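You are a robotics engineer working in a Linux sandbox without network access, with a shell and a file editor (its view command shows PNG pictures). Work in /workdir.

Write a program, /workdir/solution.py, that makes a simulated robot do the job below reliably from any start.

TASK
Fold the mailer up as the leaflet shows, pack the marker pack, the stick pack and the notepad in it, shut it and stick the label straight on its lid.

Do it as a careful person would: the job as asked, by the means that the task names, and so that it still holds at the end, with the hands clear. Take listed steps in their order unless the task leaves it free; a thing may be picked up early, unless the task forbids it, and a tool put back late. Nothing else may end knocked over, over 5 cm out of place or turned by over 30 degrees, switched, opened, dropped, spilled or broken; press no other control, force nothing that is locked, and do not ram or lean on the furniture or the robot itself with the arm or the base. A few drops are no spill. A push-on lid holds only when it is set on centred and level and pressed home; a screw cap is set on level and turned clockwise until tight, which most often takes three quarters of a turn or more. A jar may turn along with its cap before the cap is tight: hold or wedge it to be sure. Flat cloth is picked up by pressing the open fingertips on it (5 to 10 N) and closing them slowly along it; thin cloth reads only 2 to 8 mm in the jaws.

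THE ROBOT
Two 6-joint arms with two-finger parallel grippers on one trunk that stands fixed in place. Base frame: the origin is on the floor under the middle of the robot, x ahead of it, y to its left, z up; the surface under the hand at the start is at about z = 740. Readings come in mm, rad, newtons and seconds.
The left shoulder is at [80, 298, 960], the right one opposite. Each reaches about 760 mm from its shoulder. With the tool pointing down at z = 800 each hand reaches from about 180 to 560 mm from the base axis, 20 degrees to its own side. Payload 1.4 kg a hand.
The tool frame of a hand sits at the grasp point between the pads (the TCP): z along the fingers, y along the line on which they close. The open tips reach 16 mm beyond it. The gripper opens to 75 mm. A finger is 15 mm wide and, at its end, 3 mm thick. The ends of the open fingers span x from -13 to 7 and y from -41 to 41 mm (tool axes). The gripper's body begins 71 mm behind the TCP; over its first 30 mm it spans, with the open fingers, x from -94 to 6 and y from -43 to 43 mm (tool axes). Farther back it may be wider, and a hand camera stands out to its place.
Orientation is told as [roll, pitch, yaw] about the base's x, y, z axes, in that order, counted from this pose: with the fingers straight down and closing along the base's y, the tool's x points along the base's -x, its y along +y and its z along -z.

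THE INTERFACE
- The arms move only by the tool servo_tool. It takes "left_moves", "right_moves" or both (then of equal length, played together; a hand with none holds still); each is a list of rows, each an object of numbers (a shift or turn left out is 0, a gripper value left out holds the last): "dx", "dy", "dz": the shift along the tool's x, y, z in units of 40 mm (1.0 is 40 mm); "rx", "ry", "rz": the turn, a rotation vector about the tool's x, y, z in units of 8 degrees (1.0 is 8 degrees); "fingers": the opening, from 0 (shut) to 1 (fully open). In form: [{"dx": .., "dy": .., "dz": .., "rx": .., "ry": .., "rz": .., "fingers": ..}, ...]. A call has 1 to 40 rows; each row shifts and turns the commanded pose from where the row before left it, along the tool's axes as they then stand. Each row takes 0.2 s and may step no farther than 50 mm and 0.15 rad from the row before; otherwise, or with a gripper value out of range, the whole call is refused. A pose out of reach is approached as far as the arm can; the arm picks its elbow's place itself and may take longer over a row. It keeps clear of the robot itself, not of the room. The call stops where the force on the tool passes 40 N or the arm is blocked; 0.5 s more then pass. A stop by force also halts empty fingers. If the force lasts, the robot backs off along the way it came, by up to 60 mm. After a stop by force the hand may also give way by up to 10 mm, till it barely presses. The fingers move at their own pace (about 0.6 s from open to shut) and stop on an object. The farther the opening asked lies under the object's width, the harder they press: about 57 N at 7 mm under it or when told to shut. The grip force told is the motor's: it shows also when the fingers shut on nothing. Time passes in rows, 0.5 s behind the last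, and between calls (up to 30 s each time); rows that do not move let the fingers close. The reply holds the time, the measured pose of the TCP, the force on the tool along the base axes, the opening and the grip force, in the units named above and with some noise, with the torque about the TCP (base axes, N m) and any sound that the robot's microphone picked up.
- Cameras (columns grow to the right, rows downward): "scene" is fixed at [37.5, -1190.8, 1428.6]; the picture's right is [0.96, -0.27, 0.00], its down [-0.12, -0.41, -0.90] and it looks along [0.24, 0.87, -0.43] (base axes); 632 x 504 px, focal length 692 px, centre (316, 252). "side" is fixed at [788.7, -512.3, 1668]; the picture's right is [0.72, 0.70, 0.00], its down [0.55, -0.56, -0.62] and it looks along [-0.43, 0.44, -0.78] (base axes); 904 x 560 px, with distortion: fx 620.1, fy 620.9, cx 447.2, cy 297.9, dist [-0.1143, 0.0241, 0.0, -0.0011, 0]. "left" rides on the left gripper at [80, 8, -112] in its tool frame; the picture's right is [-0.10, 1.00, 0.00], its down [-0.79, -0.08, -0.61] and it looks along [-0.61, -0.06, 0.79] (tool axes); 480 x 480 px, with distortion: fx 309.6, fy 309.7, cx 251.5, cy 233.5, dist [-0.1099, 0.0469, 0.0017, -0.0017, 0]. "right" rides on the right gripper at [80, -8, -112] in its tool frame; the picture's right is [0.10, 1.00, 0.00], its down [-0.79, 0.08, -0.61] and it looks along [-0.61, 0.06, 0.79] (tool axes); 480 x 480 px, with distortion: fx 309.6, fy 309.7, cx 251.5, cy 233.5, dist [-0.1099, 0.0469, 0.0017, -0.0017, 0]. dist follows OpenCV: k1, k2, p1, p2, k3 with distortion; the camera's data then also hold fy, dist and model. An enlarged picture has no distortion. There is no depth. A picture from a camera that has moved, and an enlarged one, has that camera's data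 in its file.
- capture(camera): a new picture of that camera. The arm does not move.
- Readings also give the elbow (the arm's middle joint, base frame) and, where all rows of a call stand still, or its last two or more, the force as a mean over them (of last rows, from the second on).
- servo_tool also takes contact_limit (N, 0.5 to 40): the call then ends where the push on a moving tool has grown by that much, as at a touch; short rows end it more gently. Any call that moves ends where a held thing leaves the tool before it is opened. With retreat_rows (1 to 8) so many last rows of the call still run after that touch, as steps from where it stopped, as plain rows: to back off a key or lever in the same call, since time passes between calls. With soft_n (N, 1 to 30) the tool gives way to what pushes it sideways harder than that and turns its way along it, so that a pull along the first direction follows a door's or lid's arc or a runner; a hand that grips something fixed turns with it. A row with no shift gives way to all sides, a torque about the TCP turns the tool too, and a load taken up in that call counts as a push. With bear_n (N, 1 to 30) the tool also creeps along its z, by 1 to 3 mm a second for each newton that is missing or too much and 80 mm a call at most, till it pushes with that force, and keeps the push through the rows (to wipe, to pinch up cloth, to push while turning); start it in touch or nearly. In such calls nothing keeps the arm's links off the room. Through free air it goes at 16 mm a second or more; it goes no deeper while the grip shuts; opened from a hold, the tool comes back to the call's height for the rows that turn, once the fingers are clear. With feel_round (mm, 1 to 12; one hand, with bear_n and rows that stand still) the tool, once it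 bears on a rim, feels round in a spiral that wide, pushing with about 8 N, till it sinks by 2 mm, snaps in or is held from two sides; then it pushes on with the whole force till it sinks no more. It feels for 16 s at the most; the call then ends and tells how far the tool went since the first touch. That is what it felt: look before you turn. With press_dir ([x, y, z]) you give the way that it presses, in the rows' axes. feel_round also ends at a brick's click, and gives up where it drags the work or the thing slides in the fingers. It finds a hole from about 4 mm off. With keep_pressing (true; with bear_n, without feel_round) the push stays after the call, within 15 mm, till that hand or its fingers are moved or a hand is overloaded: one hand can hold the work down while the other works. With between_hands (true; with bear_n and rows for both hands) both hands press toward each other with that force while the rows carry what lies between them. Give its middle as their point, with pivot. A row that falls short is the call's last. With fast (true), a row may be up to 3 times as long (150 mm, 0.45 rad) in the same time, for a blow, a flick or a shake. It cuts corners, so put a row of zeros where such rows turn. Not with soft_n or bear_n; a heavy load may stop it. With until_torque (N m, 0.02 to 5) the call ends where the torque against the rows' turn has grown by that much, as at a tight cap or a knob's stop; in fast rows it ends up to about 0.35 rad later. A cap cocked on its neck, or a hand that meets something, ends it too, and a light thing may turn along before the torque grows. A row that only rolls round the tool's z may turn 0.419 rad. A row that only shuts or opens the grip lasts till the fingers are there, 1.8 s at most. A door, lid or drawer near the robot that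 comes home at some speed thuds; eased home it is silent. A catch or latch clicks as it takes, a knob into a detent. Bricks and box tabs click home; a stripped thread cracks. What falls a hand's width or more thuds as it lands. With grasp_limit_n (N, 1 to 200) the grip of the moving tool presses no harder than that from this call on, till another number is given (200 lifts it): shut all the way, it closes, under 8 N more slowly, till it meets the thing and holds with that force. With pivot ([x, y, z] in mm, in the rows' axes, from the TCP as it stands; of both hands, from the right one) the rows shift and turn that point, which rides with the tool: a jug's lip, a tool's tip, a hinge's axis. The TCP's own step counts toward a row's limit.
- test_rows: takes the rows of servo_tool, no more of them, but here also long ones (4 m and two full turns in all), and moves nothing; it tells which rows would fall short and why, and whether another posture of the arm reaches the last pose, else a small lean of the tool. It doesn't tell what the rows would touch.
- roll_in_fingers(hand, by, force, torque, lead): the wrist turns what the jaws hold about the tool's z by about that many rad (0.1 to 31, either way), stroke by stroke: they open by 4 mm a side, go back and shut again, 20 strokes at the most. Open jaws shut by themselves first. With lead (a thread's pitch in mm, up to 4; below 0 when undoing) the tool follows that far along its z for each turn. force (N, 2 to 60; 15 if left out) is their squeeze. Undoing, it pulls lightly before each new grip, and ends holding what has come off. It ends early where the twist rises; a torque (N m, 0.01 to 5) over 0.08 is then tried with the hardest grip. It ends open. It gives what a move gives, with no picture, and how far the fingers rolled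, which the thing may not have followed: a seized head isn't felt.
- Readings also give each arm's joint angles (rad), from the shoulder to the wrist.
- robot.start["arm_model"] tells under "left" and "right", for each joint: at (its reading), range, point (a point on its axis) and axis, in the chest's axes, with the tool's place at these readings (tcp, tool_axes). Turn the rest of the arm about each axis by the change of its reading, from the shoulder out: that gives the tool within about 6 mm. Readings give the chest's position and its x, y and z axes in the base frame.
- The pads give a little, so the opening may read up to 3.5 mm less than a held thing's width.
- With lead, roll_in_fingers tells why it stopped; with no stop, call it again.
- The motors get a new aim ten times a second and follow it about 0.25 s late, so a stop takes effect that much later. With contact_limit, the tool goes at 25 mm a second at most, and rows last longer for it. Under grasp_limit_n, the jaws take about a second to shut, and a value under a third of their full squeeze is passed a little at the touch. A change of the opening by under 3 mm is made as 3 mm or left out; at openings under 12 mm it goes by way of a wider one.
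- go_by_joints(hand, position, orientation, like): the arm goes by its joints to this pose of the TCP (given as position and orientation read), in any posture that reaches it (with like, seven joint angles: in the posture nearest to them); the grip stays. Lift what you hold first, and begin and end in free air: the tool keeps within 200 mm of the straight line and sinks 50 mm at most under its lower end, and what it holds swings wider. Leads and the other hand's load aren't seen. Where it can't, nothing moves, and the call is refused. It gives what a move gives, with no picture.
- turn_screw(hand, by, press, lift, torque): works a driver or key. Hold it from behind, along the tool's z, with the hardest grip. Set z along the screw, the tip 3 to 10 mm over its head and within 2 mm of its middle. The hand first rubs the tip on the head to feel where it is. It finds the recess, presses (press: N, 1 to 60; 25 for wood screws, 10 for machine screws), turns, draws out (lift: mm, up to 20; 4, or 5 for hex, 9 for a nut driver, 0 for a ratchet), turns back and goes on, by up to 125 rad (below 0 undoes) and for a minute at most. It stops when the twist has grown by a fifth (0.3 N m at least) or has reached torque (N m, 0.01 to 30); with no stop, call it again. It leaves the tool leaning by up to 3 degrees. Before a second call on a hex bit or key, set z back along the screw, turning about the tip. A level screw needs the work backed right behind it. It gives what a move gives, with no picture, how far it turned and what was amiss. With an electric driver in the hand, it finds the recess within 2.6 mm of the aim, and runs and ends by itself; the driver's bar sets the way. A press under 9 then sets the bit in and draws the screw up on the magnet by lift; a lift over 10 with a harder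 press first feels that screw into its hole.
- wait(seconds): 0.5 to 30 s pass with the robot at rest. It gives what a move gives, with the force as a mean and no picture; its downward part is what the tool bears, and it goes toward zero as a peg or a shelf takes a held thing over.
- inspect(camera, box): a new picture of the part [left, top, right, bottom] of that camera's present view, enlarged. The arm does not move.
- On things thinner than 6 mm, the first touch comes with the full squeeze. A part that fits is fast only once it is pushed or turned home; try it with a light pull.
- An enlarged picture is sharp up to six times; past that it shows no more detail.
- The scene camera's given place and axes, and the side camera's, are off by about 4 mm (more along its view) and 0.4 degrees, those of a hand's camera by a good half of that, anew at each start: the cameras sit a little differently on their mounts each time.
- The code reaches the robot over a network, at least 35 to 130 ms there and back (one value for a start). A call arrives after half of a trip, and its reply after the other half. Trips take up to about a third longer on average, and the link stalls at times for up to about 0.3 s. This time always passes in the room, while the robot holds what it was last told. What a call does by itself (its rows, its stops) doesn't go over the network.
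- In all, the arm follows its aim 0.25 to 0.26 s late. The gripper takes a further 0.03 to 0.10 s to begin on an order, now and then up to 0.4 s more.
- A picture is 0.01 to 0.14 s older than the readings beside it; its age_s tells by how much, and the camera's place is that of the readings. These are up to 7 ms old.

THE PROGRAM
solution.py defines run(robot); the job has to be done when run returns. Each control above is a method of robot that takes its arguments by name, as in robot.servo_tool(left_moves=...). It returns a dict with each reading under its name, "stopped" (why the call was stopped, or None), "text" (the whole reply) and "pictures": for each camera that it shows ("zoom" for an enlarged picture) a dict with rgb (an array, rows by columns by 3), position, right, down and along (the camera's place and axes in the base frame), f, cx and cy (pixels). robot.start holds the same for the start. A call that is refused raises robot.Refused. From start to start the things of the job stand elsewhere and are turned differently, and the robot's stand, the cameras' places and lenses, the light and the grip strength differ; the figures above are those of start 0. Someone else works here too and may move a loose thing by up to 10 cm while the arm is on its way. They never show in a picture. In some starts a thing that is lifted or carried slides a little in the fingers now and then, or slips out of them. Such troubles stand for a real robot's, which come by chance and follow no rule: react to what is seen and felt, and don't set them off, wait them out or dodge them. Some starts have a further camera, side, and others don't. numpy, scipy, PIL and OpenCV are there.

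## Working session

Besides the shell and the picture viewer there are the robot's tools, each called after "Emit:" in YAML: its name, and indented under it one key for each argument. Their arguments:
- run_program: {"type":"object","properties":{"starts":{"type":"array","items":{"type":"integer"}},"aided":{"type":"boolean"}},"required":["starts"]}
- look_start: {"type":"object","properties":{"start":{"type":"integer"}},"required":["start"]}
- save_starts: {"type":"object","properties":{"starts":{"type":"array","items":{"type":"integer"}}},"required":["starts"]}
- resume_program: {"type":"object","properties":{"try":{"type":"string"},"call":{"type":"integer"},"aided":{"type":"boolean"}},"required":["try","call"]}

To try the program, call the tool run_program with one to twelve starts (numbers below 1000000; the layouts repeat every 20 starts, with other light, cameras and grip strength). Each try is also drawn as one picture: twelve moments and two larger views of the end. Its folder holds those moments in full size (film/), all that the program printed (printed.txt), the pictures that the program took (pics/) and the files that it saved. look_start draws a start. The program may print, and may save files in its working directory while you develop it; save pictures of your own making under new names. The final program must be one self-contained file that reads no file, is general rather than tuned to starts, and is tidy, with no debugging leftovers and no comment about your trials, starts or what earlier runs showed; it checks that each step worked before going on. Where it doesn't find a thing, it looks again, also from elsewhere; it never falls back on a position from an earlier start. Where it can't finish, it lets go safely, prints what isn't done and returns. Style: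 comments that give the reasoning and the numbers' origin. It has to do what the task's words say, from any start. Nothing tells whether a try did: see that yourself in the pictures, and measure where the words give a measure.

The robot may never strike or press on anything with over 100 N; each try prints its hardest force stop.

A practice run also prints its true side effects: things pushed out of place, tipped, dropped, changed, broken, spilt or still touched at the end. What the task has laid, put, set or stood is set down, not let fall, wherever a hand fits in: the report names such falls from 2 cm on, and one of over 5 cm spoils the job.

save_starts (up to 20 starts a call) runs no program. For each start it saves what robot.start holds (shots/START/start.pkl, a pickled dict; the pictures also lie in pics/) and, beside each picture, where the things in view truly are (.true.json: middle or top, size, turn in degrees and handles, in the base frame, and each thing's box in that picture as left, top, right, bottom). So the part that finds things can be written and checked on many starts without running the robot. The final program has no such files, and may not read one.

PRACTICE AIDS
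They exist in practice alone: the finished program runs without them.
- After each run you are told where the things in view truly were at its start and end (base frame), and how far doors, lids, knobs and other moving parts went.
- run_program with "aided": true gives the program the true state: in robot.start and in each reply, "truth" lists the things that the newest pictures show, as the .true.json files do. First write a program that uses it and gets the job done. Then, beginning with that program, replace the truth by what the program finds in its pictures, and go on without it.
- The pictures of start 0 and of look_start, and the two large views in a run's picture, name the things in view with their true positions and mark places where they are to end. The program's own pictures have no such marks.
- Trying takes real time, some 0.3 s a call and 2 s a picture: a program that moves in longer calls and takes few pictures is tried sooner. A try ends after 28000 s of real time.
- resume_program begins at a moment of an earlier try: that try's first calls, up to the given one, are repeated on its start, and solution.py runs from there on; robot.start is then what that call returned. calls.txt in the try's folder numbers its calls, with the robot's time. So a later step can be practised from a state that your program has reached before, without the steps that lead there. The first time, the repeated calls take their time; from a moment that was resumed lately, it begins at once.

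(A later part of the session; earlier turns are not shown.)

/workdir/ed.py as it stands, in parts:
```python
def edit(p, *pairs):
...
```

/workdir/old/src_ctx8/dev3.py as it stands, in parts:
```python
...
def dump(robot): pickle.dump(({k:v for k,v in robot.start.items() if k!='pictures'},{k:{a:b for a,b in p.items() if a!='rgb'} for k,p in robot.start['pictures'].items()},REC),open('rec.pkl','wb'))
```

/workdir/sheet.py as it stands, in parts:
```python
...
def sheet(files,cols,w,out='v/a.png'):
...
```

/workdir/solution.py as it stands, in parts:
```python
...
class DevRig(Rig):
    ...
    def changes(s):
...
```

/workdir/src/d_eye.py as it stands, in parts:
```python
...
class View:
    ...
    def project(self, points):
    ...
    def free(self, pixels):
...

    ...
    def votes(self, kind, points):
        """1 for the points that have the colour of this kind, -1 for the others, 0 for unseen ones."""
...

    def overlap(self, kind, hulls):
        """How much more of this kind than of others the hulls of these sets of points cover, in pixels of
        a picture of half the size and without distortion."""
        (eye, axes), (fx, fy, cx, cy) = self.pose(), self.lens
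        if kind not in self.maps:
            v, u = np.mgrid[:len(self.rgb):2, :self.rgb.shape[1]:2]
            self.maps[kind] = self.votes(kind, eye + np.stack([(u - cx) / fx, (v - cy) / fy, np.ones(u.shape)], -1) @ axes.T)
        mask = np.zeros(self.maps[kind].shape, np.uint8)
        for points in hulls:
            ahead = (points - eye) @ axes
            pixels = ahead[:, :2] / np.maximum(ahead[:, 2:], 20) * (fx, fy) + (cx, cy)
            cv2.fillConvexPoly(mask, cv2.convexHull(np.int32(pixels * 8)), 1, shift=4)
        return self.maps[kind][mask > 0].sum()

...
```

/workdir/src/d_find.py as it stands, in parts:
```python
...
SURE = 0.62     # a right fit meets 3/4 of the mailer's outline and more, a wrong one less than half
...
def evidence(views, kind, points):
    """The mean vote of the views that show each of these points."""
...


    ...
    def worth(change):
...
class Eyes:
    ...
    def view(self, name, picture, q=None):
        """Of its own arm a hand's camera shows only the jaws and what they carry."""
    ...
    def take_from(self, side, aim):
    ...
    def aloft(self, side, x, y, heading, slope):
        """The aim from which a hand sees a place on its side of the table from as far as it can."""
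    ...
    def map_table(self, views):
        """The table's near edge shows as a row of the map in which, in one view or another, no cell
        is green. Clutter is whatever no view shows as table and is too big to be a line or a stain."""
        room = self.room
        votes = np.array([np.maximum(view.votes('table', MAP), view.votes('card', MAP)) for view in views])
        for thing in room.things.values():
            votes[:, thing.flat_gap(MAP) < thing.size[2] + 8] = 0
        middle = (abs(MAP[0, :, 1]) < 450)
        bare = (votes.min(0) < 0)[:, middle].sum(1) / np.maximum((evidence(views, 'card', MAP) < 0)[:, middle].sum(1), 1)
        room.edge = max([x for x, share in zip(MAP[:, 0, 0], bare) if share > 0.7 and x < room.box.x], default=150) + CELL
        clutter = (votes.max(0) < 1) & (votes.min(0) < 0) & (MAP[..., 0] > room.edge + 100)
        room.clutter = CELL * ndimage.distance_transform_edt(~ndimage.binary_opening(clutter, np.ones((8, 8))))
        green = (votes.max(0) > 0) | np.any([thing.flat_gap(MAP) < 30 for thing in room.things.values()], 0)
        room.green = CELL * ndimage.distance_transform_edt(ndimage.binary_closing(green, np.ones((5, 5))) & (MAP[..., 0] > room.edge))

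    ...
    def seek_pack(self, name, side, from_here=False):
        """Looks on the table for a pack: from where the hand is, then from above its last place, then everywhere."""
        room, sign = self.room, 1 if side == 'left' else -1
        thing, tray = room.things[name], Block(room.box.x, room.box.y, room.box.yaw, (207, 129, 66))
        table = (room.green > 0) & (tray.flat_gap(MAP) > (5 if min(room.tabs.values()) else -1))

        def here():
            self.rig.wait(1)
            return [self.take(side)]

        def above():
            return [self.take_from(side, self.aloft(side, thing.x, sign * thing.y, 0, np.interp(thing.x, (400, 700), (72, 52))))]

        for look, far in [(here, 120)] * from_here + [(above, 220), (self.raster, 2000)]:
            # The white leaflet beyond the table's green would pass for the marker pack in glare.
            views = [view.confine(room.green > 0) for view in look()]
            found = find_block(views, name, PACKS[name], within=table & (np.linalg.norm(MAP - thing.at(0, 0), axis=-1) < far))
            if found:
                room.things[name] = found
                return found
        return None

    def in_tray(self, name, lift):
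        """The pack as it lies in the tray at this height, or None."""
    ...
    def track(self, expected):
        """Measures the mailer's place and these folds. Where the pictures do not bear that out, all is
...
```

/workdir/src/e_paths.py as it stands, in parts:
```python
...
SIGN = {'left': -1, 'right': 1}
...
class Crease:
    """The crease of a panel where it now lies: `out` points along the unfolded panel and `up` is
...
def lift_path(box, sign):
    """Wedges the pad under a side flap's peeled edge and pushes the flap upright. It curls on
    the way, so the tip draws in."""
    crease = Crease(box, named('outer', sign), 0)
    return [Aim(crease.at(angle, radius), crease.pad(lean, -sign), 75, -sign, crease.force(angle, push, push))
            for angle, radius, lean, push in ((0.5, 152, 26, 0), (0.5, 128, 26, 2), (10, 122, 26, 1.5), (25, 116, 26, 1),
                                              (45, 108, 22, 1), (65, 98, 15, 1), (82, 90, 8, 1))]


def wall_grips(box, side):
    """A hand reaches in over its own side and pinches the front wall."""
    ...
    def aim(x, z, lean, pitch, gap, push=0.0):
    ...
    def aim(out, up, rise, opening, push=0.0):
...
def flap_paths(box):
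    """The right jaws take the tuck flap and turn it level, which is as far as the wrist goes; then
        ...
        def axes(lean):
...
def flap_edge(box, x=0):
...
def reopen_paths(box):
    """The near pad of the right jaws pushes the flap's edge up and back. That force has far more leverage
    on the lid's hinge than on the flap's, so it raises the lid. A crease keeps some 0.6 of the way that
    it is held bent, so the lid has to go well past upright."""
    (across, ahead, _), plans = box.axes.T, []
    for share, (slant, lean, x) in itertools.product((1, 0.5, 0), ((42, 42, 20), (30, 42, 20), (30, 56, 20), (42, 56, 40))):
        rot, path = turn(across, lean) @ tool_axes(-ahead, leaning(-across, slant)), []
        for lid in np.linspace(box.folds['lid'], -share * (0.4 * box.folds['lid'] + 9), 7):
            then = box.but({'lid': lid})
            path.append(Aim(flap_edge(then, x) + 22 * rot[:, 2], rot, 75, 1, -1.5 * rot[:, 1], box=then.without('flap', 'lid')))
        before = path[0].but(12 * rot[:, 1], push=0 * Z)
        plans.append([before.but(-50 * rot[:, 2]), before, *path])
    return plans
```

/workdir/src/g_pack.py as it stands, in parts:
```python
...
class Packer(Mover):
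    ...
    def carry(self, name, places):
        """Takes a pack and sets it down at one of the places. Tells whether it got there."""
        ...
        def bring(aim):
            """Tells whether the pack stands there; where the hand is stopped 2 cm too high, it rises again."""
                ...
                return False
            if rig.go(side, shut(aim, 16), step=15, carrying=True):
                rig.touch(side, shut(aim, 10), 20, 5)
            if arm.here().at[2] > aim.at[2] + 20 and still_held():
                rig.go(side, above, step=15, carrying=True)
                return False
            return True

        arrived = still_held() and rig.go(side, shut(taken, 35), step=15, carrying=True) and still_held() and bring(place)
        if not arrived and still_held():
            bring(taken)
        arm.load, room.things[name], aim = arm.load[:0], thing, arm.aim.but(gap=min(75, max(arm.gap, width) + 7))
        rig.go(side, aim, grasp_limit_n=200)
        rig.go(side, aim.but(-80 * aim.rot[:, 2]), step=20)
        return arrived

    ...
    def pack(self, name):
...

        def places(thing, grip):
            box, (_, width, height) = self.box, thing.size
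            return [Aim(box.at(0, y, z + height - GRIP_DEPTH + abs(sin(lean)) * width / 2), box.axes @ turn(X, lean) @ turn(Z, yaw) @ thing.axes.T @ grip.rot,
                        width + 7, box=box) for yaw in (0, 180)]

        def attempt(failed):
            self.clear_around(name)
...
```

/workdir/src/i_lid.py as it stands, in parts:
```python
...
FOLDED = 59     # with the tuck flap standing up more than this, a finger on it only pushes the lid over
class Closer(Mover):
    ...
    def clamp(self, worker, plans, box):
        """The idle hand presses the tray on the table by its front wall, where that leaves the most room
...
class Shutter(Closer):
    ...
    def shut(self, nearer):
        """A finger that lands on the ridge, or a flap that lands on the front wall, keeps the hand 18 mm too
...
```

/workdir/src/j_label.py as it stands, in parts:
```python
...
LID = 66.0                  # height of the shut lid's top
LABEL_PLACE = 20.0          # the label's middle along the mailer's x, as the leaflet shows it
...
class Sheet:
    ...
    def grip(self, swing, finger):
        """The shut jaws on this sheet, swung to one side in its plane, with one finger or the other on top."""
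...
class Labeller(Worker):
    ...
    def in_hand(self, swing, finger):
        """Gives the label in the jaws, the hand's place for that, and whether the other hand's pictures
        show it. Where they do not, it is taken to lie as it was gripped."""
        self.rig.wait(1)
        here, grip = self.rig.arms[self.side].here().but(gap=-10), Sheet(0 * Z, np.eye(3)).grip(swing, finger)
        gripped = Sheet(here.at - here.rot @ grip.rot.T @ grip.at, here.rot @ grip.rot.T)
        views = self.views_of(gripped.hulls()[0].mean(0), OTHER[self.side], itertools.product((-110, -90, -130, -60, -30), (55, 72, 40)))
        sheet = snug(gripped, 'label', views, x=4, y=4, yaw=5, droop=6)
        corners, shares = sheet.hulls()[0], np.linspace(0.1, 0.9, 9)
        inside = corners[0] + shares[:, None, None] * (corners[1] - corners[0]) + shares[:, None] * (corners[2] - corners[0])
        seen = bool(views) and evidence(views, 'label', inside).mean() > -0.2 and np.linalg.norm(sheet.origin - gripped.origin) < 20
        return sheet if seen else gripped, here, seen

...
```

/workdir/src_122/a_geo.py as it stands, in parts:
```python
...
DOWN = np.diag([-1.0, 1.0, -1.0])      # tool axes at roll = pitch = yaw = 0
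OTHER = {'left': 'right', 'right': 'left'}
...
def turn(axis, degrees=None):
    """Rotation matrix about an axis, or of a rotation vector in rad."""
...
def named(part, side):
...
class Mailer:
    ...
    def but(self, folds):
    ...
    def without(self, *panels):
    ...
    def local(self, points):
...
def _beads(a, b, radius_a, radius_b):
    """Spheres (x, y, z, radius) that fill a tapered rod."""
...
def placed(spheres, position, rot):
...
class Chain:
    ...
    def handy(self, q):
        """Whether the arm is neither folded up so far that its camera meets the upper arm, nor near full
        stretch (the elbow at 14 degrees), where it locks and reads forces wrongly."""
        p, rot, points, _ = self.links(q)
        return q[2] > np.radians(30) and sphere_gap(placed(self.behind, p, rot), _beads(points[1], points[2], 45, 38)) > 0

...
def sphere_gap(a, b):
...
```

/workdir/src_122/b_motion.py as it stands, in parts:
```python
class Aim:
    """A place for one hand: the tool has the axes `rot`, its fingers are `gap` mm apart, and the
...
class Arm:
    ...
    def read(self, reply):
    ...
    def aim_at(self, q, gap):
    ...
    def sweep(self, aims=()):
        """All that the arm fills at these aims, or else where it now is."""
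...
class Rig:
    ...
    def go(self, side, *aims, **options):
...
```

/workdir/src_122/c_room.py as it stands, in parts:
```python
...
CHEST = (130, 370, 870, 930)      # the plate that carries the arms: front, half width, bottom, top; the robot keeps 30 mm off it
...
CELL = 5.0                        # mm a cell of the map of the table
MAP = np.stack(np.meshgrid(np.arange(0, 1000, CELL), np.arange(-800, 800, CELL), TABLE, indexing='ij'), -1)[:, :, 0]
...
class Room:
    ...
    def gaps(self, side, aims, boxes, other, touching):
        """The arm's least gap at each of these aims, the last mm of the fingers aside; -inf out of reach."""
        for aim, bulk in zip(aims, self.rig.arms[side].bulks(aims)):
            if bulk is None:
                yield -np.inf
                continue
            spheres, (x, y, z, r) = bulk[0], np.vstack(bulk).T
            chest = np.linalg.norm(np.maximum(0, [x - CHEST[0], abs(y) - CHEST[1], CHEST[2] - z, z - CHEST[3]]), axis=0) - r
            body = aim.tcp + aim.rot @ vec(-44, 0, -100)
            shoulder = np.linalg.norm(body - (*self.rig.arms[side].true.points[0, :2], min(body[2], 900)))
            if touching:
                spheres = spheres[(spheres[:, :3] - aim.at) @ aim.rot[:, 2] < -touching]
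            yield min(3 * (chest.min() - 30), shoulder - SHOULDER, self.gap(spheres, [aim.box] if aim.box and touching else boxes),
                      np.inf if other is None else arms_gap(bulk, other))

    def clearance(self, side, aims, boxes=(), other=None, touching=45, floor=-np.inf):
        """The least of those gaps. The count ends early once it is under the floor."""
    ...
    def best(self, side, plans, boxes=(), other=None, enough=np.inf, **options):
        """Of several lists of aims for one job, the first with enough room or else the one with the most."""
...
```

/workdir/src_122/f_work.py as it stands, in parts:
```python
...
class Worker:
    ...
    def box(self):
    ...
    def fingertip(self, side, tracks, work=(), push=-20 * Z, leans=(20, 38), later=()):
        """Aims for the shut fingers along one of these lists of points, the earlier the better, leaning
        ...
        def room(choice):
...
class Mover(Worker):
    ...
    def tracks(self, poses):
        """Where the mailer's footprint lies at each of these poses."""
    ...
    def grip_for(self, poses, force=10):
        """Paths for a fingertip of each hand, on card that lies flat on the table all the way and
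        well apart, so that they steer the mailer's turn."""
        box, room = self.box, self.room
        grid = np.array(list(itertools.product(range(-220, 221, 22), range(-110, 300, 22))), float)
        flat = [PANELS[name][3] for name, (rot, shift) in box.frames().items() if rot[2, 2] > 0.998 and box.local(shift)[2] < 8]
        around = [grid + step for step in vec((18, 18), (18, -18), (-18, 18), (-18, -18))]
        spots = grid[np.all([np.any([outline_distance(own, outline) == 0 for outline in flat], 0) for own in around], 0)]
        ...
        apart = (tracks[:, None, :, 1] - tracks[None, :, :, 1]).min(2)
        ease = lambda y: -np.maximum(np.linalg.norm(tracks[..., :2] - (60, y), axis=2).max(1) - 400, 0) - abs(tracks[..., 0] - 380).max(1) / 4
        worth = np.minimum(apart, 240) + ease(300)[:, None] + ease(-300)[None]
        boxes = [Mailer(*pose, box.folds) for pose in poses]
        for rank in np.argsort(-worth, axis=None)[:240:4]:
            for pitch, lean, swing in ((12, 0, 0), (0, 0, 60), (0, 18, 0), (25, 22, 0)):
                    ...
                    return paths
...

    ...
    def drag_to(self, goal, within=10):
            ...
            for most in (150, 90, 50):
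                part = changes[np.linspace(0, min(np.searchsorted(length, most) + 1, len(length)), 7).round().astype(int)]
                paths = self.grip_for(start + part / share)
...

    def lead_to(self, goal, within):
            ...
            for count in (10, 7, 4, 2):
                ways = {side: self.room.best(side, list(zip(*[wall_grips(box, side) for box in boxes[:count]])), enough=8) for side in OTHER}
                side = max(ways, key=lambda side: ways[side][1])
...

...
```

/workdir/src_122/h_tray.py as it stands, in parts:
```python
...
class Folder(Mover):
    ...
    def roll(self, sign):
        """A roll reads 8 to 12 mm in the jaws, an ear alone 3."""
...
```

```bash
cd /workdir; for f in src/[a-k]_*.py; do echo "$f $(awk 'length>120' $f | wc -l)"; done; cat src/h_tray.py
```

```text
src/a_geo.py 3
src/b_motion.py 1
src/c_room.py 5
src/d_eye.py 3
src/d_find.py 23
src/e_paths.py 15
src/f_work.py 21
src/g_pack.py 13
src/h_tray.py 4
src/i_lid.py 5
src/j_label.py 9
src/k_main.py 0


# ----------------------------------------------------------- folding the tray

FRONT_EARS, BACK_EARS = ([named(part, sign) for sign in HAND] for part in ('front ear', 'back ear'))


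class Folder(Mover):
    def peel(self, side, path, crease, failed, twists=(0, 4, -4), seconds=3):
        """Lifts an edge by the friction of a pad that pushes against it, its tip on the table; the
        hand that holds the blank pushes back. Where the edge overhangs, the tip goes lower. In the
        first degrees the edge may slip under the tip, which then shoots forward: the hand tries
        again with the next twist, so that another part of the pad takes the edge."""
        rig, arm, holder = self.rig, self.rig.arms[side], OTHER[side]
        held = self.holding[holder]
        braced = held.but(push=held.push + max(0, -path[2].push @ crease.out - 5) * crease.out)
        for twist in np.roll(twists, -failed):
            aims, overshoots = [aim.but(rot=turn(Z, twist) @ aim.rot) for aim in path], []
            self.reach(side, aims[0].but(20 * Z))
            floor = rig.touch(side, aims[0].but(5 * Z), force=7) or aims[0].but(-6 * Z)
            aims = [aim.but(floor.at - path[0].at) for aim in aims]
            rig.go(side, aims[1], step=8)
            for aim in aims[2:7]:
                rig.move({side: aim, holder: braced}, step=10)
                overshoots.append((aim.at - arm.here(aim.finger).at) @ crease.out)
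                slipped = overshoots[-1] > min(20, overshoots[0] + 7)
                if slipped:
                    break
            else:
                rig.go(side, *aims[7:], step=10)
                rig.wait(seconds)
            clear = arm.aim.but(12 * crease.out, push=0 * Z)
            away = clear.but(at=path[0].at + 12 * crease.out + max(12, 0.6 * (clear.at[2] - TABLE)) * Z)
            rig.move({side: [clear, away], holder: held}, step=20)
            if not slipped:
                return

    def got_near(self, side, aim):
        """Tells whether a hand has come to the end of its stroke; one that was stopped on the way draws back."""
        arm = self.rig.arms[side]
        near = np.linalg.norm(arm.here(aim.finger).at - aim.at) < 35
        if not near:
            self.withdraw(side, arm.aim.gap)
        return near

    def front_wall(self):
        """The wall springs back by 60 degrees, so it is pressed over to 150."""
        rig = self.rig
        peeling = lambda box, push=15: peel_path(Crease(box, 'front', -32), 64, push, -1, gap=36)
        folding = lambda box, start=12: fold_path(Crease(box, 'front', -80), 64, start, 130, -1, 45)

        def attempt(failed):
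            self.make_room(lambda box: {'left': peeling(box) + folding(box)})
            path = peeling(self.box, 15 + failed)
            self.hold('right', [(10, 25), (25, 25)], path + folding(self.box), 30, (10 + failed) * -self.box.axes[:, 1])
            if self.box.folds['front'] < 6:
                self.peel('left', path, Crease(self.box, 'front', 0), failed, (4, 8, 0, -4))
                self.look({'front': 12})
            if self.box.folds['front'] >= 6:
                crease, held = Crease(self.box, 'front', -80), self.holding['right']
                path = [aim.but(failed * Z) for aim in folding(self.box, self.box.folds['front'])]
                self.reach('left', path[0].but(8 * Z))
                rig.move({'left': path, 'right': [held, held.but(push=held.push + 5 * crease.out)]}, step=15)
                if self.got_near('left', path[-1]):
                    for angle, force in ((138, 8), (145, 15), (150, 22)):
                        rig.go('left', path[-1].but(at=crease.at(angle, 54) + 2 * Z, push=force * leaning(-crease.out, 25)), step=10)
                    rig.wait(SETTING)
                    back = [aim.but(push=0 * Z) for aim in folding(self.box)[:-7:-1]]
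                    rig.move({'left': back + [back[-1].but(50 * Z)], 'right': held}, step=20)
                    self.room.box = self.box.but({'front': 88} | dict.fromkeys(FRONT_EARS, -8))
            self.let_go('right')
            self.look({name: self.box.folds[name] for name in ['front', *FRONT_EARS]})

        self.achieve('raise the front wall', lambda: self.box.folds['front'] > 80, attempt)

    def front_ear(self, sign):
        rig, side, name = self.rig, HAND[sign], named('front ear', sign)
        twisting = lambda box, angles: twist_path(Crease(box, name, -108), 40, angles, 0, sign)

        def attempt(failed):
            self.make_room(lambda box: {side: twisting(box, (20, 150))})
            start = self.box.folds[name]
            path = [aim for aim in twisting(self.box, range(int(max(start, 0)), 161, 10)) if rig.arms[side].reaches([aim])]
            self.hold(OTHER[side], [(-60 * sign, 30), (-140 * sign, 0)], path, 18)
            if self.pinch(side, path[0].but(at=twisting(self.box, [start])[0].at), 70 if start < 50 else 40, 25):
                rig.go(side, *path, step=20)
                rig.wait(SETTING)
                rig.go(side, *twisting(self.box, range(150, 89, -10)), step=20)
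            self.withdraw(side)
            self.let_go(OTHER[side])
            self.look({name: 88, 'front': self.box.folds['front']})

        self.achieve('turn a front ear in', lambda: self.box.folds[name] > 72, attempt)

    def back_ear(self, sign):
        rig, side, name = self.rig, HAND[sign], named('back ear', sign)
        peeling = lambda box, push=6: peel_path(Crease(box, name, 90), 60, push, -sign)

        def attempt(failed):
            self.make_room(lambda box: {side: peeling(box) + back_ear_path(box, sign)})
            self.hold(OTHER[side], [(-50 * sign, 45), (-140 * sign, 30)], peeling(self.box) + back_ear_path(self.box, sign))
            if self.box.folds[name] < 6:
                self.peel(side, peeling(self.box, 6 + 1.5 * failed), Crease(self.box, name, 90), failed)
                self.look({name: 12})
            if self.box.folds[name] >= 6:
                path, back = back_ear_path(self.box, sign, self.box.folds[name]), back_ear_path(self.box, sign)[:-7:-1]
                self.reach(side, path[0].but(8 * Z))
                rig.go(side, *[aim.but(failed / 2 * Z) for aim in path], step=15)
                if self.got_near(side, path[-1]):
                    rig.wait(SETTING)
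                    rig.go(side, *[aim.but(push=0 * Z) for aim in back + [back[-1].but(40 * Z)]], step=20)
                    self.room.box = self.box.but({name: 90})
            self.let_go(OTHER[side])
            self.look({name: self.box.folds[name]})

        self.achieve('turn a back ear in', lambda: self.box.folds[name] > 75, attempt)

    def side_flap(self, sign):
        """Breaks a side flap's creases, so that it stays off the table for the finger that rolls it."""
        rig, side, names = self.rig, HAND[sign], [named(part, sign) for part in ('outer', 'top', 'inner')]
        peeling = lambda box, push=9: peel_path(Crease(box, names[1], 0), 70, push, -sign, 50)
        lifted = lambda: self.box.hulls()[list(PANELS).index(names[2])][:, 2].max() - TABLE

        def attempt(failed):
            self.make_room(lambda box: {side: peeling(box) + lift_path(box, sign)})
            self.hold(OTHER[side], [(-30 * sign, 0)], peeling(self.box) + lift_path(self.box, sign))
            if lifted() < 12:
                self.peel(side, peeling(self.box, 9 + 1.5 * failed), Crease(self.box, names[1], 0), failed, seconds=6)
                self.look(dict(zip(names, (0, 8, 18))))
            if lifted() >= 12:
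                path = lift_path(self.box, sign)
                self.reach(side, path[0].but(15 * Z))
                floor = rig.touch(side, path[0].but(3 * Z)) or path[0]
                rig.go(side, *[aim.but((floor.at[2] - TABLE) * Z) for aim in path], step=14)
                rig.wait(SETTING)
                rig.go(side, path[-1].but(60 * sign * self.box.axes[:, 0] + 50 * Z, push=0 * Z), step=20)
                self.room.box = self.box.but(dict(zip(names, (21, 5, 39))))
            self.let_go(OTHER[side])
            self.look({name: self.box.folds[name] for name in names})

        self.achieve('lift a side flap', lambda: lifted() > 55, attempt)

    def back_wall(self, side):
        """The hands raise the back wall by its ears, hand over hand; it lags 7 degrees behind each stroke
        but the last, and the ear turns in any but the hardest grip. Gives the hand that keeps it up, with room for the other one to roll."""
        for _ in range(8):
            start = self.box.folds['back']
            last = 42 if start < 15 else 37
            ends = [min(88, start + last - first) for first in range(10 if start < 15 else 0, 25, 3)]
            path, end = max(((raise_path(self.box, SIGN[side], start, end, last), end) for end in ends),
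                            key=lambda own: self.rig.arms[side].reaches(own[0]))
            if self.pinch(side, path[0], 36, 200):
                if OTHER[side] in self.holding:
                    self.withdraw(OTHER[side], 36)
                    self.room.make_way(side, path, 40)
                self.rig.go(side, *path[1:], step=12, degrees=5)
                self.holding[side] = path[-1] if end < 88 else self.bear(side, path[-1], 20, 3)
                self.room.box = self.box.but({'back': end - 7 if end < 88 else 87})
            else:
                self.withdraw(side, 36)
            self.look({name: self.box.folds[name] for name in ('back', *BACK_EARS)})
            if side in self.holding:
                if end == 88 and self.box.folds['back'] > 81 and self.can_roll(-SIGN[side]):
                    return side
                if end == 88 and not any(map(self.can_roll, HAND)):
                    raise Unfinished('the mailer has slid to where its sides cannot be rolled')
                side = OTHER[side]
        raise Unfinished('could not raise the back wall')

    def can_roll(self, sign):
        return self.room.clearance(HAND[sign], roll_path(self.box, sign)[:5]) > -2

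    def roll(self, sign):
        """A roll reads 8 to 12 mm in the jaws, an ear alone 3."""
        rig, side, path, clicks = self.rig, HAND[sign], roll_path(self.box, sign), self.rig.clicks
        self.reach(side, path[0].but(15 * Z))
        rig.go(side, *path[:5], step=15, grasp_limit_n=200)
        rig.wait(2)
        rig.go(side, *path[5:8], step=12)
        rig.go(side, *path[8:11], step=10, degrees=5)
        rig.go(side, *path[11:], step=8)
        aim = path[-1].seen_from(0).but(gap=-10, lever=-87 * path[-1].rot[:, 2])
        rig.go(side, aim, grasp_limit_n=40)
        rig.wait(1)
        if rig.arms[side].gap > 4.5:
            self.seat(sign, aim, clicks + 2 - self.room.tabs[sign])
        rig.go(side, aim.but(gap=17), aim.but(gap=36), aim.but(70 * Z, gap=36), grasp_limit_n=200)
        self.room.tabs[sign] += rig.clicks - clicks

    def seat(self, sign, aim, clicks):
        """The jaws keep the tabs over their slots, but so lightly that the inner wall can glide
        down when the gripper's body presses on the roll. Rocking helps it over the friction."""
        rig, side, (across, ahead, _) = self.rig, HAND[sign], self.box.axes.T
        for force, grip in ((30, 10), (34, 10), (34, 20), (34, 6)):
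            rig.go(side, aim, grasp_limit_n=grip)
            rig.wait(1)
            pressed = self.bear(side, aim, force)
            if rig.clicks < clicks:
                rig.go(side, *[pressed.but(-8 * way * sign * across, rot=turn(ahead, -4 * way * sign) @ aim.rot)
                               for way in (1, -1, 1, 0)], step=8, degrees=3)
            if rig.clicks >= clicks:
                break
        rig.go(side, pressed.but(gap=17), grasp_limit_n=200)
        self.bear(side, pressed.but(gap=17), 32, 2)

    def side_wall(self, sign):
        """The pictures do not show the tabs; their two clicks tell that the wall is locked."""
        names, locked = [named(part, sign) for part in ('outer', 'top', 'inner')], lambda: self.room.tabs[sign] > 1

        def attempt(failed):
            if HAND[-sign] not in self.holding:
                self.make_room(lambda box: {HAND[sign]: roll_path(box, sign)[:5]})
                self.hold(HAND[-sign], [(-20 * sign, 0)], roll_path(self.box, sign), 18)
            self.roll(sign)
            if not locked():
                self.look(dict(zip(names, (60, 15, 60))) | {'back': self.box.folds['back']})
                if self.box.folds['back'] < 78 or not self.can_roll(sign):
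                    raise Unfinished('the mailer has slipped in the hand that holds it')

        self.achieve('roll a side wall in', locked, attempt, 3)
        self.room.box = self.box.but(dict.fromkeys(names, 90))

    def walls(self):
        """The back wall is held up till the first side wall has locked it."""
        def paths(sign):
            return lambda box: {HAND[sign]: raise_path(box, sign, 0, 32, 42)[::5],
                                HAND[-sign]: roll_path(box, -sign)[:5] + raise_path(box, -sign, 25, 62)[::5]}

        if max(self.room.tabs.values()) < 2:
            sign = next((sign for sign in (1, -1) if self.room_for(paths(sign), self.box) > 2), 1)
            self.make_room(paths(sign))
            holder = self.back_wall(HAND[sign])
            self.side_wall(-SIGN[holder])
            self.withdraw(holder, 24, 70)
            self.look({'back': 89, 'front': 89})
        self.side_wall(min(HAND, key=self.room.tabs.get))
        self.let_go(*list(self.holding))
        self.room.box = self.box.but(dict.fromkeys(['front', 'back', *FRONT_EARS, *BACK_EARS], 90))
        self.look({'lid': 0})
```

```bash
cd /workdir && python3 -c "import black" 2>&1 | tail -1; cat > wrap.py <<'P'
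import ast,glob,io,tokenize,textwrap,sys
LIM=120
def points(src,ln):
    """candidate breaks on line ln: (cost, col, indent)"""
    stack=[]; out=[]; prev=None
    for t in tokenize.generate_tokens(io.StringIO(src).readline):
        if t.start[0]>ln: break
        if t.start[0]==ln and prev is not None and prev.end[0]==ln and stack and t.type not in (tokenize.NL,tokenize.NEWLINE,tokenize.COMMENT):
            w=None
            if prev.string==',' and t.string not in ')]}': w=1.0
            if t.string=='for': w=0
            if t.string in('if','else'): w=0.3
            if t.string in('and','or'): w=0.5
            if t.string in('+','-','|','&') and src.split('\n')[ln-1][t.end[1]:t.end[1]+1]==' ': w=1.5
            if w is not None:
                line=src.split('\n')[ln-1][:t.start[1]]
                if prev.string==',' and (line.rsplit(' for ',1)[-1].count(' in ')==0 and ' for ' in line[stack[-1][1] if stack[-1][0]==ln else 0:] or line.rstrip().split('lambda')[-1].count(':')==0 and 'lambda' in line): w=None
            if w is not None: out.append((len(stack)*3+w,t.start[1],stack[-1][1]))
        if t.type==tokenize.OP and t.string in '([{': stack.append(t.end)
        elif t.type==tokenize.OP and t.string in ')]}': stack.pop()
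        prev=t
    return out
for f in sorted(glob.glob('src/[a-k]_*.py')):
    src=open(f).read(); tree=ast.dump(ast.parse(src)); L=src.split('\n'); i=0
    while i<len(L):
        l=L[i]
        if len(l)>LIM:
            ps=[(c-col/200,col,ind) for c,col,ind in points('\n'.join(L),i+1) if len(l[:col].rstrip())<=LIM and ind+len(l)-col<=LIM and len(l)-col>=8]
            if ps and '#' not in l:
                c,col,ind=min(ps); L[i:i+1]=[l[:col].rstrip(),' '*ind+l[col:]]
                if len(sys.argv)>1: print(f[4:8],i+1,L[i].strip()[-50:],'//',L[i+1].strip()[:40])
            else: print('MANUAL',f[4:],i+1,l)
        i+=1
    new='\n'.join(L); assert ast.dump(ast.parse(new))==tree
    open(f,'w').write(new)
P
rm -rf src_123b; cp -r src src_123b; python3 wrap.py
```

```text
ModuleNotFoundError: No module named 'black'
MANUAL c_room.py 5 CHEST = (130, 370, 870, 930)      # the plate that carries the arms: front, half width, bottom, top; the robot keeps 30 mm off it
MANUAL f_work.py 208                 paths = {side: [Aim(at, turn(X, lean * SIGN[side]) @ turn(Y, -pitch) @ turn(Z, swing * SIGN[side]) @ DOWN, box=own,
MANUAL h_tray.py 148         but the last, and the ear turns in any but the hardest grip. Gives the hand that keeps it up, with room for the other one to roll."""
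MANUAL i_lid.py 163                 if self.box.folds['lid'] > 62 and self.box.local(flap_edge(self.box))[1] > -70:      # the flap is inside
```

```bash
cd /workdir && python3 - <<'P'
exec(open('ed.py').read())
edit('c_room.py',"CHEST = (130, 370, 870, 930)      # the plate that carries the arms: front, half width, bottom, top; the robot keeps 30 mm off it\n",
"CHEST = (130, 370, 870, 930)      # the arms' plate, which the robot keeps 30 mm off: front, half width, bottom, top\n")
edit('f_work.py',"""                paths = {side: [Aim(at, turn(X, lean * SIGN[side]) @ turn(Y, -pitch) @ turn(Z, swing * SIGN[side]) @ DOWN, box=own,
                                    push=""","""                rot = lambda side: turn(X, lean * SIGN[side]) @ turn(Y, -pitch) @ turn(Z, swing * SIGN[side]) @ DOWN
                paths = {side: [Aim(at, rot(side), box=own,
                                    push=""")
edit('h_tray.py',"""but the last, and the ear turns in any but the hardest grip. Gives the hand that keeps it up, with room for the other one to roll.""",
"""but the last, and the ear turns in any but the hardest grip. Gives the hand that keeps it up, with room for
        the other one to roll.""")
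edit('i_lid.py',"""                if self.box.folds['lid'] > 62 and self.box.local(flap_edge(self.box))[1] > -70:      # the flap is inside
""","""                flap_inside = self.box.local(flap_edge(self.box))[1] > -70
                if self.box.folds['lid'] > 62 and flap_inside:
""")
P
python3 wrap.py; for f in src/[a-k]_*.py; do diff src_123b/$(basename $f) $f | grep '^>' | cut -c3- | awk 'length>0' | awk '{match($0,/^ */); if (RLENGTH>60) print FILENAME": "prev"\n"$0; prev=$0}'; done | head -60
```

```text
-:         self.wanted, self.aim, self.unsure = self.q, self.aim_at(self.q, self.aim.gap).but(push=self.aim.push,
                                                                                           lever=self.aim.lever), True
-:                 normal = known + rates * view.free(view.project(points[None]))[0] * np.where(clear, 0.05,
                                                                                             0.015) @ rates.T
-:             boxes, loose = [box], loose if share >= SURE else [name for name, angle in box.folds.items()
                                                               if angle % 90 or name in loose]
-:             crease, flap = Crease(box.but({'lid': lid}), 'flap', x), np.interp(lid, (17, 38, 66),
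                                                                               (111, 113 + more, 118 + more))
-:         poses = self.best_place + np.array(list(itertools.product(range(-75, 46, 10), range(-75, 241, 15),
                                                                  range(-35, 29, 7))))
-:                                 for at, way, own in zip(tracks[index], np.diff(tracks[index], axis=0,
                                                                               prepend=tracks[index, :1]), boxes)]
-:             if self.box.folds['flap'] < FOLDED and self.clamp(self.side, flap_paths(self.box),
                                                              self.box.without('flap', 'lid')):
-:         (press,), space = self.fingertip(other, [[self.box.at(x, y, LID)] for x, y in ((LABEL_PLACE, 10), (0, 25),
                                                                                       (-60, 10))], path[-1:], -12 * Z)
```

```bash
cd /workdir && for f in src/[a-k]_*.py; do echo "## $f"; diff src_123b/$(basename $f) $f | grep '^>' | cut -c3- | python3 -c "
import sys
L=sys.stdin.read().split('\n')
for a,b in zip(L,L[1:]):
    ia,ib=len(a)-len(a.lstrip()),len(b)-len(b.lstrip())
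    if ib>ia+4 and not b.lstrip().startswith(('for ','if ')) and ib>34: print(a.strip(),'\n   //',b.strip())
"; done
```

```text
## src/a_geo.py
return q[2] > np.radians(30) and sphere_gap(placed(self.behind, p, rot), 
   // _beads(points[1], points[2], 45, 38)) > 0
## src/b_motion.py
self.wanted, self.aim, self.unsure = self.q, self.aim_at(self.q, self.aim.gap).but(push=self.aim.push, 
   // lever=self.aim.lever), True
## src/c_room.py
chest = np.linalg.norm(np.maximum(0, [x - CHEST[0], abs(y) - CHEST[1], CHEST[2] - z, z - CHEST[3]]), 
   // axis=0) - r
## src/d_eye.py
self.maps[kind] = self.votes(kind, 
   // eye + np.stack([(u - cx) / fx, (v - cy) / fy, np.ones(u.shape)], -1) @ axes.T)
## src/d_find.py
for x, y, heading, slope in ((320, 500, 25, 66), (560, 520, 15, 54), (560, 260, 0, 56), (320, 240, -10, 68), 
   // (600, 40, -25, 50)):
room.green = CELL * ndimage.distance_transform_edt(ndimage.binary_closing(green, np.ones((5, 5))) 
   // & (MAP[..., 0] > room.edge))
return [self.take_from(side, self.aloft(side, thing.x, sign * thing.y, 0, 
   // np.interp(thing.x, (400, 700), (72, 52))))]
normal = known + rates * view.free(view.project(points[None]))[0] * np.where(clear, 0.05, 
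   // 0.015) @ rates.T
## src/e_paths.py
at = lambda angle, radius, *force: Aim(crease.at(angle, radius) - CARD / 2 * Z, rot, gap, finger, 
   // crease.force(angle, *force))
for angle, radius, lean, push in ((0.5, 152, 26, 0), (0.5, 128, 26, 2), (10, 122, 26, 1.5), 
   // (25, 116, 26, 1),
crease, flap = Crease(box.but({'lid': lid}), 'flap', x), np.interp(lid, (17, 38, 66), 
   // (111, 113 + more, 118 + more))
for share, (slant, lean, x) in itertools.product((1, 0.5, 0), 
   // ((42, 42, 20), (30, 42, 20), (30, 56, 20), (42, 56, 40))):
## src/f_work.py
poses = self.best_place + np.array(list(itertools.product(range(-75, 46, 10), range(-75, 241, 15), 
   // range(-35, 29, 7))))
gap = self.room_for(paths, Mailer(*poses[index], self.box.folds), 
   // 12 - np.sqrt((best[0] - cost[index]) / 2))
ease = lambda y: -np.maximum(np.linalg.norm(tracks[..., :2] - (60, y), axis=2).max(1) - 400, 
   // 0) - abs(tracks[..., 0] - 380).max(1) / 4
for at, way, own in zip(tracks[index], np.diff(tracks[index], axis=0, 
   // prepend=tracks[index, :1]), boxes)]
if all(room.clearance(side, [path[i]], 
   // other=self.rig.arms[OTHER[side]].sweep([paths[OTHER[side]][i]])) > 8
part = changes[np.linspace(0, min(np.searchsorted(length, most) + 1, len(length)), 
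   // 7).round().astype(int)]
ways = {side: self.room.best(side, list(zip(*[wall_grips(box, side) for box in boxes[:count]])), 
   // enough=8) for side in OTHER}
## src/g_pack.py
(_, start, end), _ = self.fingertip(side, [[top + 50 * Z, top, top + shift]], push=-5 * Z, 
   // leans=(20, 38, 52))
arrived = still_held() and rig.go(side, shut(taken, 35), step=15, 
   // carrying=True) and still_held() and bring(place)
if self.carry(name, lambda thing, grip: [Aim(spot.at(*thing.local(grip.at)), 
   // spot.axes @ turn(Z, yaw) @ thing.axes.T @ grip.rot, grip.gap)
self.set_aside(name, np.minimum(self.apart_from(np.vstack([way, poses[-1]])) - 15, 
   // self.apart_from(poses[-1:]) - 55))
## src/h_tray.py
rig.go('left', path[-1].but(at=crease.at(angle, 54) + 2 * Z, 
   // push=force * leaning(-crease.out, 25)), step=10)
## src/i_lid.py
(hold,), room = self.room.best(side, [[grip] for grip in wall_grips(self.box, side)], 
   // other=self.rig.arms[worker].sweep(plan), enough=7)
return max(plans, key=lambda plan: (self.rig.arms[side].reaches(plan), 
   // min(self.room.clearance(side, plan[:count], [box], other), 15)))
if self.box.folds['flap'] < FOLDED and self.clamp(self.side, flap_paths(self.box), 
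   // self.box.without('flap', 'lid')):
## src/j_label.py
return self.eyes.find_label(self.views_from_above(place), 
   // np.linalg.norm((MAP - place)[..., :2], axis=-1) < within)
inside = corners[0] + shares[:, None, 
   // None] * (corners[1] - corners[0]) + shares[:, None] * (corners[2] - corners[0])
seen = bool(views) and evidence(views, 'label', 
   // inside).mean() > -0.2 and np.linalg.norm(sheet.origin - gripped.origin) < 20
(press,), space = self.fingertip(other, [[self.box.at(x, y, LID)] for x, y in ((LABEL_PLACE, 10), (0, 25), 
   // (-60, 10))], path[-1:], -12 * Z)
## src/k_main.py
```

```bash
cd /workdir && cat > fx.py <<'P'
import re
def fix(p,old,new):
    """replace a statement (any line wrapping) by new lines, indented as the old one"""
    p='/workdir/src/'+p; s=open(p).read()
    pat=r'(?m)^( *)'+r'\s+'.join(map(re.escape,old.split()))
    ms=list(re.finditer(pat,s)); assert len(ms)==1,(p,len(ms),old)
    m=ms[0]; open(p,'w').write(s[:m.start()]+'\n'.join(m[1]+l if l else l for l in new.split('\n'))+s[m.end():])
P
python3 - <<'P'
exec(open('/workdir/fx.py').read())
fix('a_geo.py',"return q[2] > np.radians(30) and sphere_gap(placed(self.behind, p, rot), _beads(points[1], points[2], 45, 38)) > 0",
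"upper_arm = _beads(points[1], points[2], 45, 38)\nreturn q[2] > np.radians(30) and sphere_gap(placed(self.behind, p, rot), upper_arm) > 0")
fix('b_motion.py',"self.wanted, self.aim, self.unsure = self.q, self.aim_at(self.q, self.aim.gap).but(push=self.aim.push, lever=self.aim.lever), True",
"self.wanted, self.unsure = self.q, True\nself.aim = self.aim_at(self.q, self.aim.gap).but(push=self.aim.push, lever=self.aim.lever)")
fix('c_room.py',"chest = np.linalg.norm(np.maximum(0, [x - CHEST[0], abs(y) - CHEST[1], CHEST[2] - z, z - CHEST[3]]), axis=0) - r",
"beyond = np.maximum(0, [x - CHEST[0], abs(y) - CHEST[1], CHEST[2] - z, z - CHEST[3]])\nchest = np.linalg.norm(beyond, axis=0) - r")
fix('d_eye.py',"self.maps[kind] = self.votes(kind, eye + np.stack([(u - cx) / fx, (v - cy) / fy, np.ones(u.shape)], -1) @ axes.T)",
"rays = np.stack([(u - cx) / fx, (v - cy) / fy, np.ones(u.shape)], -1) @ axes.T\nself.maps[kind] = self.votes(kind, eye + rays)")
fix('d_find.py',"room.green = CELL * ndimage.distance_transform_edt(ndimage.binary_closing(green, np.ones((5, 5))) & (MAP[..., 0] > room.edge))",
"green = ndimage.binary_closing(green, np.ones((5, 5))) & (MAP[..., 0] > room.edge)\nroom.green = CELL * ndimage.distance_transform_edt(green)")
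fix('d_find.py',"return [self.take_from(side, self.aloft(side, thing.x, sign * thing.y, 0, np.interp(thing.x, (400, 700), (72, 52))))]",
"slope = np.interp(thing.x, (400, 700), (72, 52))\nreturn [self.take_from(side, self.aloft(side, thing.x, sign * thing.y, 0, slope))]")
fix('d_find.py',"normal = known + rates * view.free(view.project(points[None]))[0] * np.where(clear, 0.05, 0.015) @ rates.T",
"weights = view.free(view.project(points[None]))[0] * np.where(clear, 0.05, 0.015)\nnormal = known + rates * weights @ rates.T")
fix('d_find.py',"boxes, loose = [box], loose if share >= SURE else [name for name, angle in box.folds.items() if angle % 90 or name in loose]",
"boxes = [box]\nif share < SURE:\n    loose = [name for name, angle in box.folds.items() if angle % 90 or name in loose]")
fix('e_paths.py',"for angle, radius, lean, push in ((0.5, 152, 26, 0), (0.5, 128, 26, 2), (10, 122, 26, 1.5), (25, 116, 26, 1), (45, 108, 22, 1), (65, 98, 15, 1), (82, 90, 8, 1))]",
"for angle, radius, lean, push in stages]")
fix('e_paths.py',"crease = Crease(box, named('outer', sign), 0)",
"crease = Crease(box, named('outer', sign), 0)\nstages = ((0.5, 152, 26, 0), (0.5, 128, 26, 2), (10, 122, 26, 1.5), (25, 116, 26, 1), (45, 108, 22, 1),\n          (65, 98, 15, 1), (82, 90, 8, 1))")
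fix('e_paths.py',"crease, flap = Crease(box.but({'lid': lid}), 'flap', x), np.interp(lid, (17, 38, 66), (111, 113 + more, 118 + more))",
"crease = Crease(box.but({'lid': lid}), 'flap', x)\nflap = np.interp(lid, (17, 38, 66), (111, 113 + more, 118 + more))")
fix('e_paths.py',"for share, (slant, lean, x) in itertools.product((1, 0.5, 0), ((42, 42, 20), (30, 42, 20), (30, 56, 20), (42, 56, 40))):",
"postures = (42, 42, 20), (30, 42, 20), (30, 56, 20), (42, 56, 40)\nfor share, (slant, lean, x) in itertools.product((1, 0.5, 0), postures):")
fix('f_work.py',"poses = self.best_place + np.array(list(itertools.product(range(-75, 46, 10), range(-75, 241, 15), range(-35, 29, 7))))",
"offsets = itertools.product(range(-75, 46, 10), range(-75, 241, 15), range(-35, 29, 7))\nposes = self.best_place + np.array(list(offsets))")
fix('f_work.py',"ease = lambda y: -np.maximum(np.linalg.norm(tracks[..., :2] - (60, y), axis=2).max(1) - 400, 0) - abs(tracks[..., 0] - 380).max(1) / 4",
"stretch = lambda y: np.linalg.norm(tracks[..., :2] - (60, y), axis=2).max(1)\nease = lambda y: -np.maximum(stretch(y) - 400, 0) - abs(tracks[..., 0] - 380).max(1) / 4")
s=open('/workdir/src/f_work.py').read(); i=s.index("        for rank in np.argsort(-worth"); k=s.index("        return None\n\n    def stroke")
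open('/workdir/src/f_work.py','w').write(s[:i]+'''
        def path(side, track, pitch, lean, swing):
            rot = turn(X, lean * SIGN[side]) @ turn(Y, -pitch) @ turn(Z, swing * SIGN[side]) @ DOWN
            return [Aim(at, rot, box=own, push=-force * Z + 0.3 * force * way / max(np.linalg.norm(way), 1))
                    for at, way, own in zip(track, np.diff(track, axis=0, prepend=track[:1]), boxes)]

        for rank in np.argsort(-worth, axis=None)[:240:4]:
            for posture in ((12, 0, 0), (0, 0, 60), (0, 18, 0), (25, 22, 0)):
                paths = {side: path(side, tracks[index], *posture)
                         for side, index in zip(('left', 'right'), np.unravel_index(rank, worth.shape))}
                if all(room.clearance(side, [paths[side][i]], other=self.rig.arms[other].sweep([paths[other][i]])) > 8
                       for i in (0, -1, len(poses) // 2) for side, other in OTHER.items()):
                    return paths
'''+s[k:])
fix('f_work.py',"part = changes[np.linspace(0, min(np.searchsorted(length, most) + 1, len(length)), 7).round().astype(int)]",
"last = min(np.searchsorted(length, most) + 1, len(length))\npart = changes[np.linspace(0, last, 7).round().astype(int)]")
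fix('f_work.py',"ways = {side: self.room.best(side, list(zip(*[wall_grips(box, side) for box in boxes[:count]])), enough=8) for side in OTHER}",
"plans = lambda side: list(zip(*[wall_grips(box, side) for box in boxes[:count]]))\nways = {side: self.room.best(side, plans(side), enough=8) for side in OTHER}")
fix('g_pack.py',"arrived = still_held() and rig.go(side, shut(taken, 35), step=15, carrying=True) and still_held() and bring(place)",
"lifted = still_held() and rig.go(side, shut(taken, 35), step=15, carrying=True)\narrived = lifted and still_held() and bring(place)")
fix('g_pack.py',"if self.carry(name, lambda thing, grip: [Aim(spot.at(*thing.local(grip.at)), spot.axes @ turn(Z, yaw) @ thing.axes.T @ grip.rot, grip.gap) for yaw in (0, 180)]):",
"""
def places(thing, grip):
    return [Aim(spot.at(*thing.local(grip.at)), spot.axes @ turn(Z, yaw) @ thing.axes.T @ grip.rot,
                grip.gap) for yaw in (0, 180)]

if self.carry(name, places):""")
fix('i_lid.py',"if self.box.folds['flap'] < FOLDED and self.clamp(self.side, flap_paths(self.box), self.box.without('flap', 'lid')):",
"tray = self.box.without('flap', 'lid')\nif self.box.folds['flap'] < FOLDED and self.clamp(self.side, flap_paths(self.box), tray):")
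fix('j_label.py',"inside = corners[0] + shares[:, None, None] * (corners[1] - corners[0]) + shares[:, None] * (corners[2] - corners[0])",
"length, width = corners[1:3] - corners[0]\ninside = corners[0] + shares[:, None, None] * length + shares[:, None] * width")
fix('j_label.py',"seen = bool(views) and evidence(views, 'label', inside).mean() > -0.2 and np.linalg.norm(sheet.origin - gripped.origin) < 20",
"near = np.linalg.norm(sheet.origin - gripped.origin) < 20\nseen = near and bool(views) and evidence(views, 'label', inside).mean() > -0.2")
fix('j_label.py',"(press,), space = self.fingertip(other, [[self.box.at(x, y, LID)] for x, y in ((LABEL_PLACE, 10), (0, 25), (-60, 10))], path[-1:], -12 * Z)",
"spots = [[self.box.at(x, y, LID)] for x, y in ((LABEL_PLACE, 10), (0, 25), (-60, 10))]\n(press,), space = self.fingertip(other, spots, path[-1:], -12 * Z)")
P
python3 wrap.py; ./mkx.sh; sed -n '/def grip_for/,/def stroke/p' src/f_work.py; python3 -m pyflakes solution.py 2>&1 | head -3; sed -n '/def set_aside/,/def lay_out/p' src/g_pack.py
```

```text
built
    def grip_for(self, poses, force=10):
        """Paths for a fingertip of each hand, on card that lies flat on the table all the way and
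        well apart, so that they steer the mailer's turn."""
        box, room = self.box, self.room
        grid = np.array(list(itertools.product(range(-220, 221, 22), range(-110, 300, 22))), float)
        flat = [PANELS[name][3]
                for name, (rot, shift) in box.frames().items() if rot[2, 2] > 0.998 and box.local(shift)[2] < 8]
        around = [grid + step for step in vec((18, 18), (18, -18), (-18, 18), (-18, -18))]
        spots = grid[np.all([np.any([outline_distance(own, outline) == 0 for outline in flat], 0)
                             for own in around], 0)]
        tracks = np.array([[Mailer(*pose).at(*spot, CARD) for pose in poses] for spot in spots])
        tracks = tracks[tracks[..., 0].min(1) > room.edge + 25]
        apart = (tracks[:, None, :, 1] - tracks[None, :, :, 1]).min(2)
        stretch = lambda y: np.linalg.norm(tracks[..., :2] - (60, y), axis=2).max(1)
        ease = lambda y: -np.maximum(stretch(y) - 400, 0) - abs(tracks[..., 0] - 380).max(1) / 4
        worth = np.minimum(apart, 240) + ease(300)[:, None] + ease(-300)[None]
        boxes = [Mailer(*pose, box.folds) for pose in poses]

        def path(side, track, pitch, lean, swing):
            rot = turn(X, lean * SIGN[side]) @ turn(Y, -pitch) @ turn(Z, swing * SIGN[side]) @ DOWN
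            return [Aim(at, rot, box=own, push=-force * Z + 0.3 * force * way / max(np.linalg.norm(way), 1))
                    for at, way, own in zip(track, np.diff(track, axis=0, prepend=track[:1]), boxes)]

        for rank in np.argsort(-worth, axis=None)[:240:4]:
            for posture in ((12, 0, 0), (0, 0, 60), (0, 18, 0), (25, 22, 0)):
                paths = {side: path(side, tracks[index], *posture)
                         for side, index in zip(('left', 'right'), np.unravel_index(rank, worth.shape))}
                if all(room.clearance(side, [paths[side][i]], other=self.rig.arms[other].sweep([paths[other][i]])) > 8
                       for i in (0, -1, len(poses) // 2) for side, other in OTHER.items()):
                    return paths
        return None

    def stroke(self, paths):
python3.13: No module named pyflakes
    def set_aside(self, name, apart):
        """Sets a pack down on free table, if it lies where the map `apart` is below 0."""
        room = self.room
        for _ in range(3):
            thing = room.things[name]
            if on_map(apart, thing.rim).min() >= 0:
                return
            with room.without(name):
                free = np.min([apart - 12, self.free_map() - 35, room.green - 10], axis=0)
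            spots = [Block(x, y, yaw, thing.size) for x in range(230, 600, 20) for y in range(150, 620, 20)
                     for yaw in range(0, 180, 30)]
            spot = min(spots, key=lambda own: 10 * max(0, -on_map(free, own.rim).min())
                       + np.hypot(own.x - 380, own.y - 400) / 2
                       + np.hypot(own.x - thing.x, own.y - thing.y) / 4 + abs(wrap(2 * (own.yaw - thing.yaw))) / 6)

            def places(thing, grip):
                return [Aim(spot.at(*thing.local(grip.at)), spot.axes @ turn(Z, yaw) @ thing.axes.T @ grip.rot,
                            grip.gap) for yaw in (0, 180)]

            if self.carry(name, places):
                room.things[name] = spot
            self.eyes.find_pack(name, self.hand_for(name))

    def lay_out(self):
```

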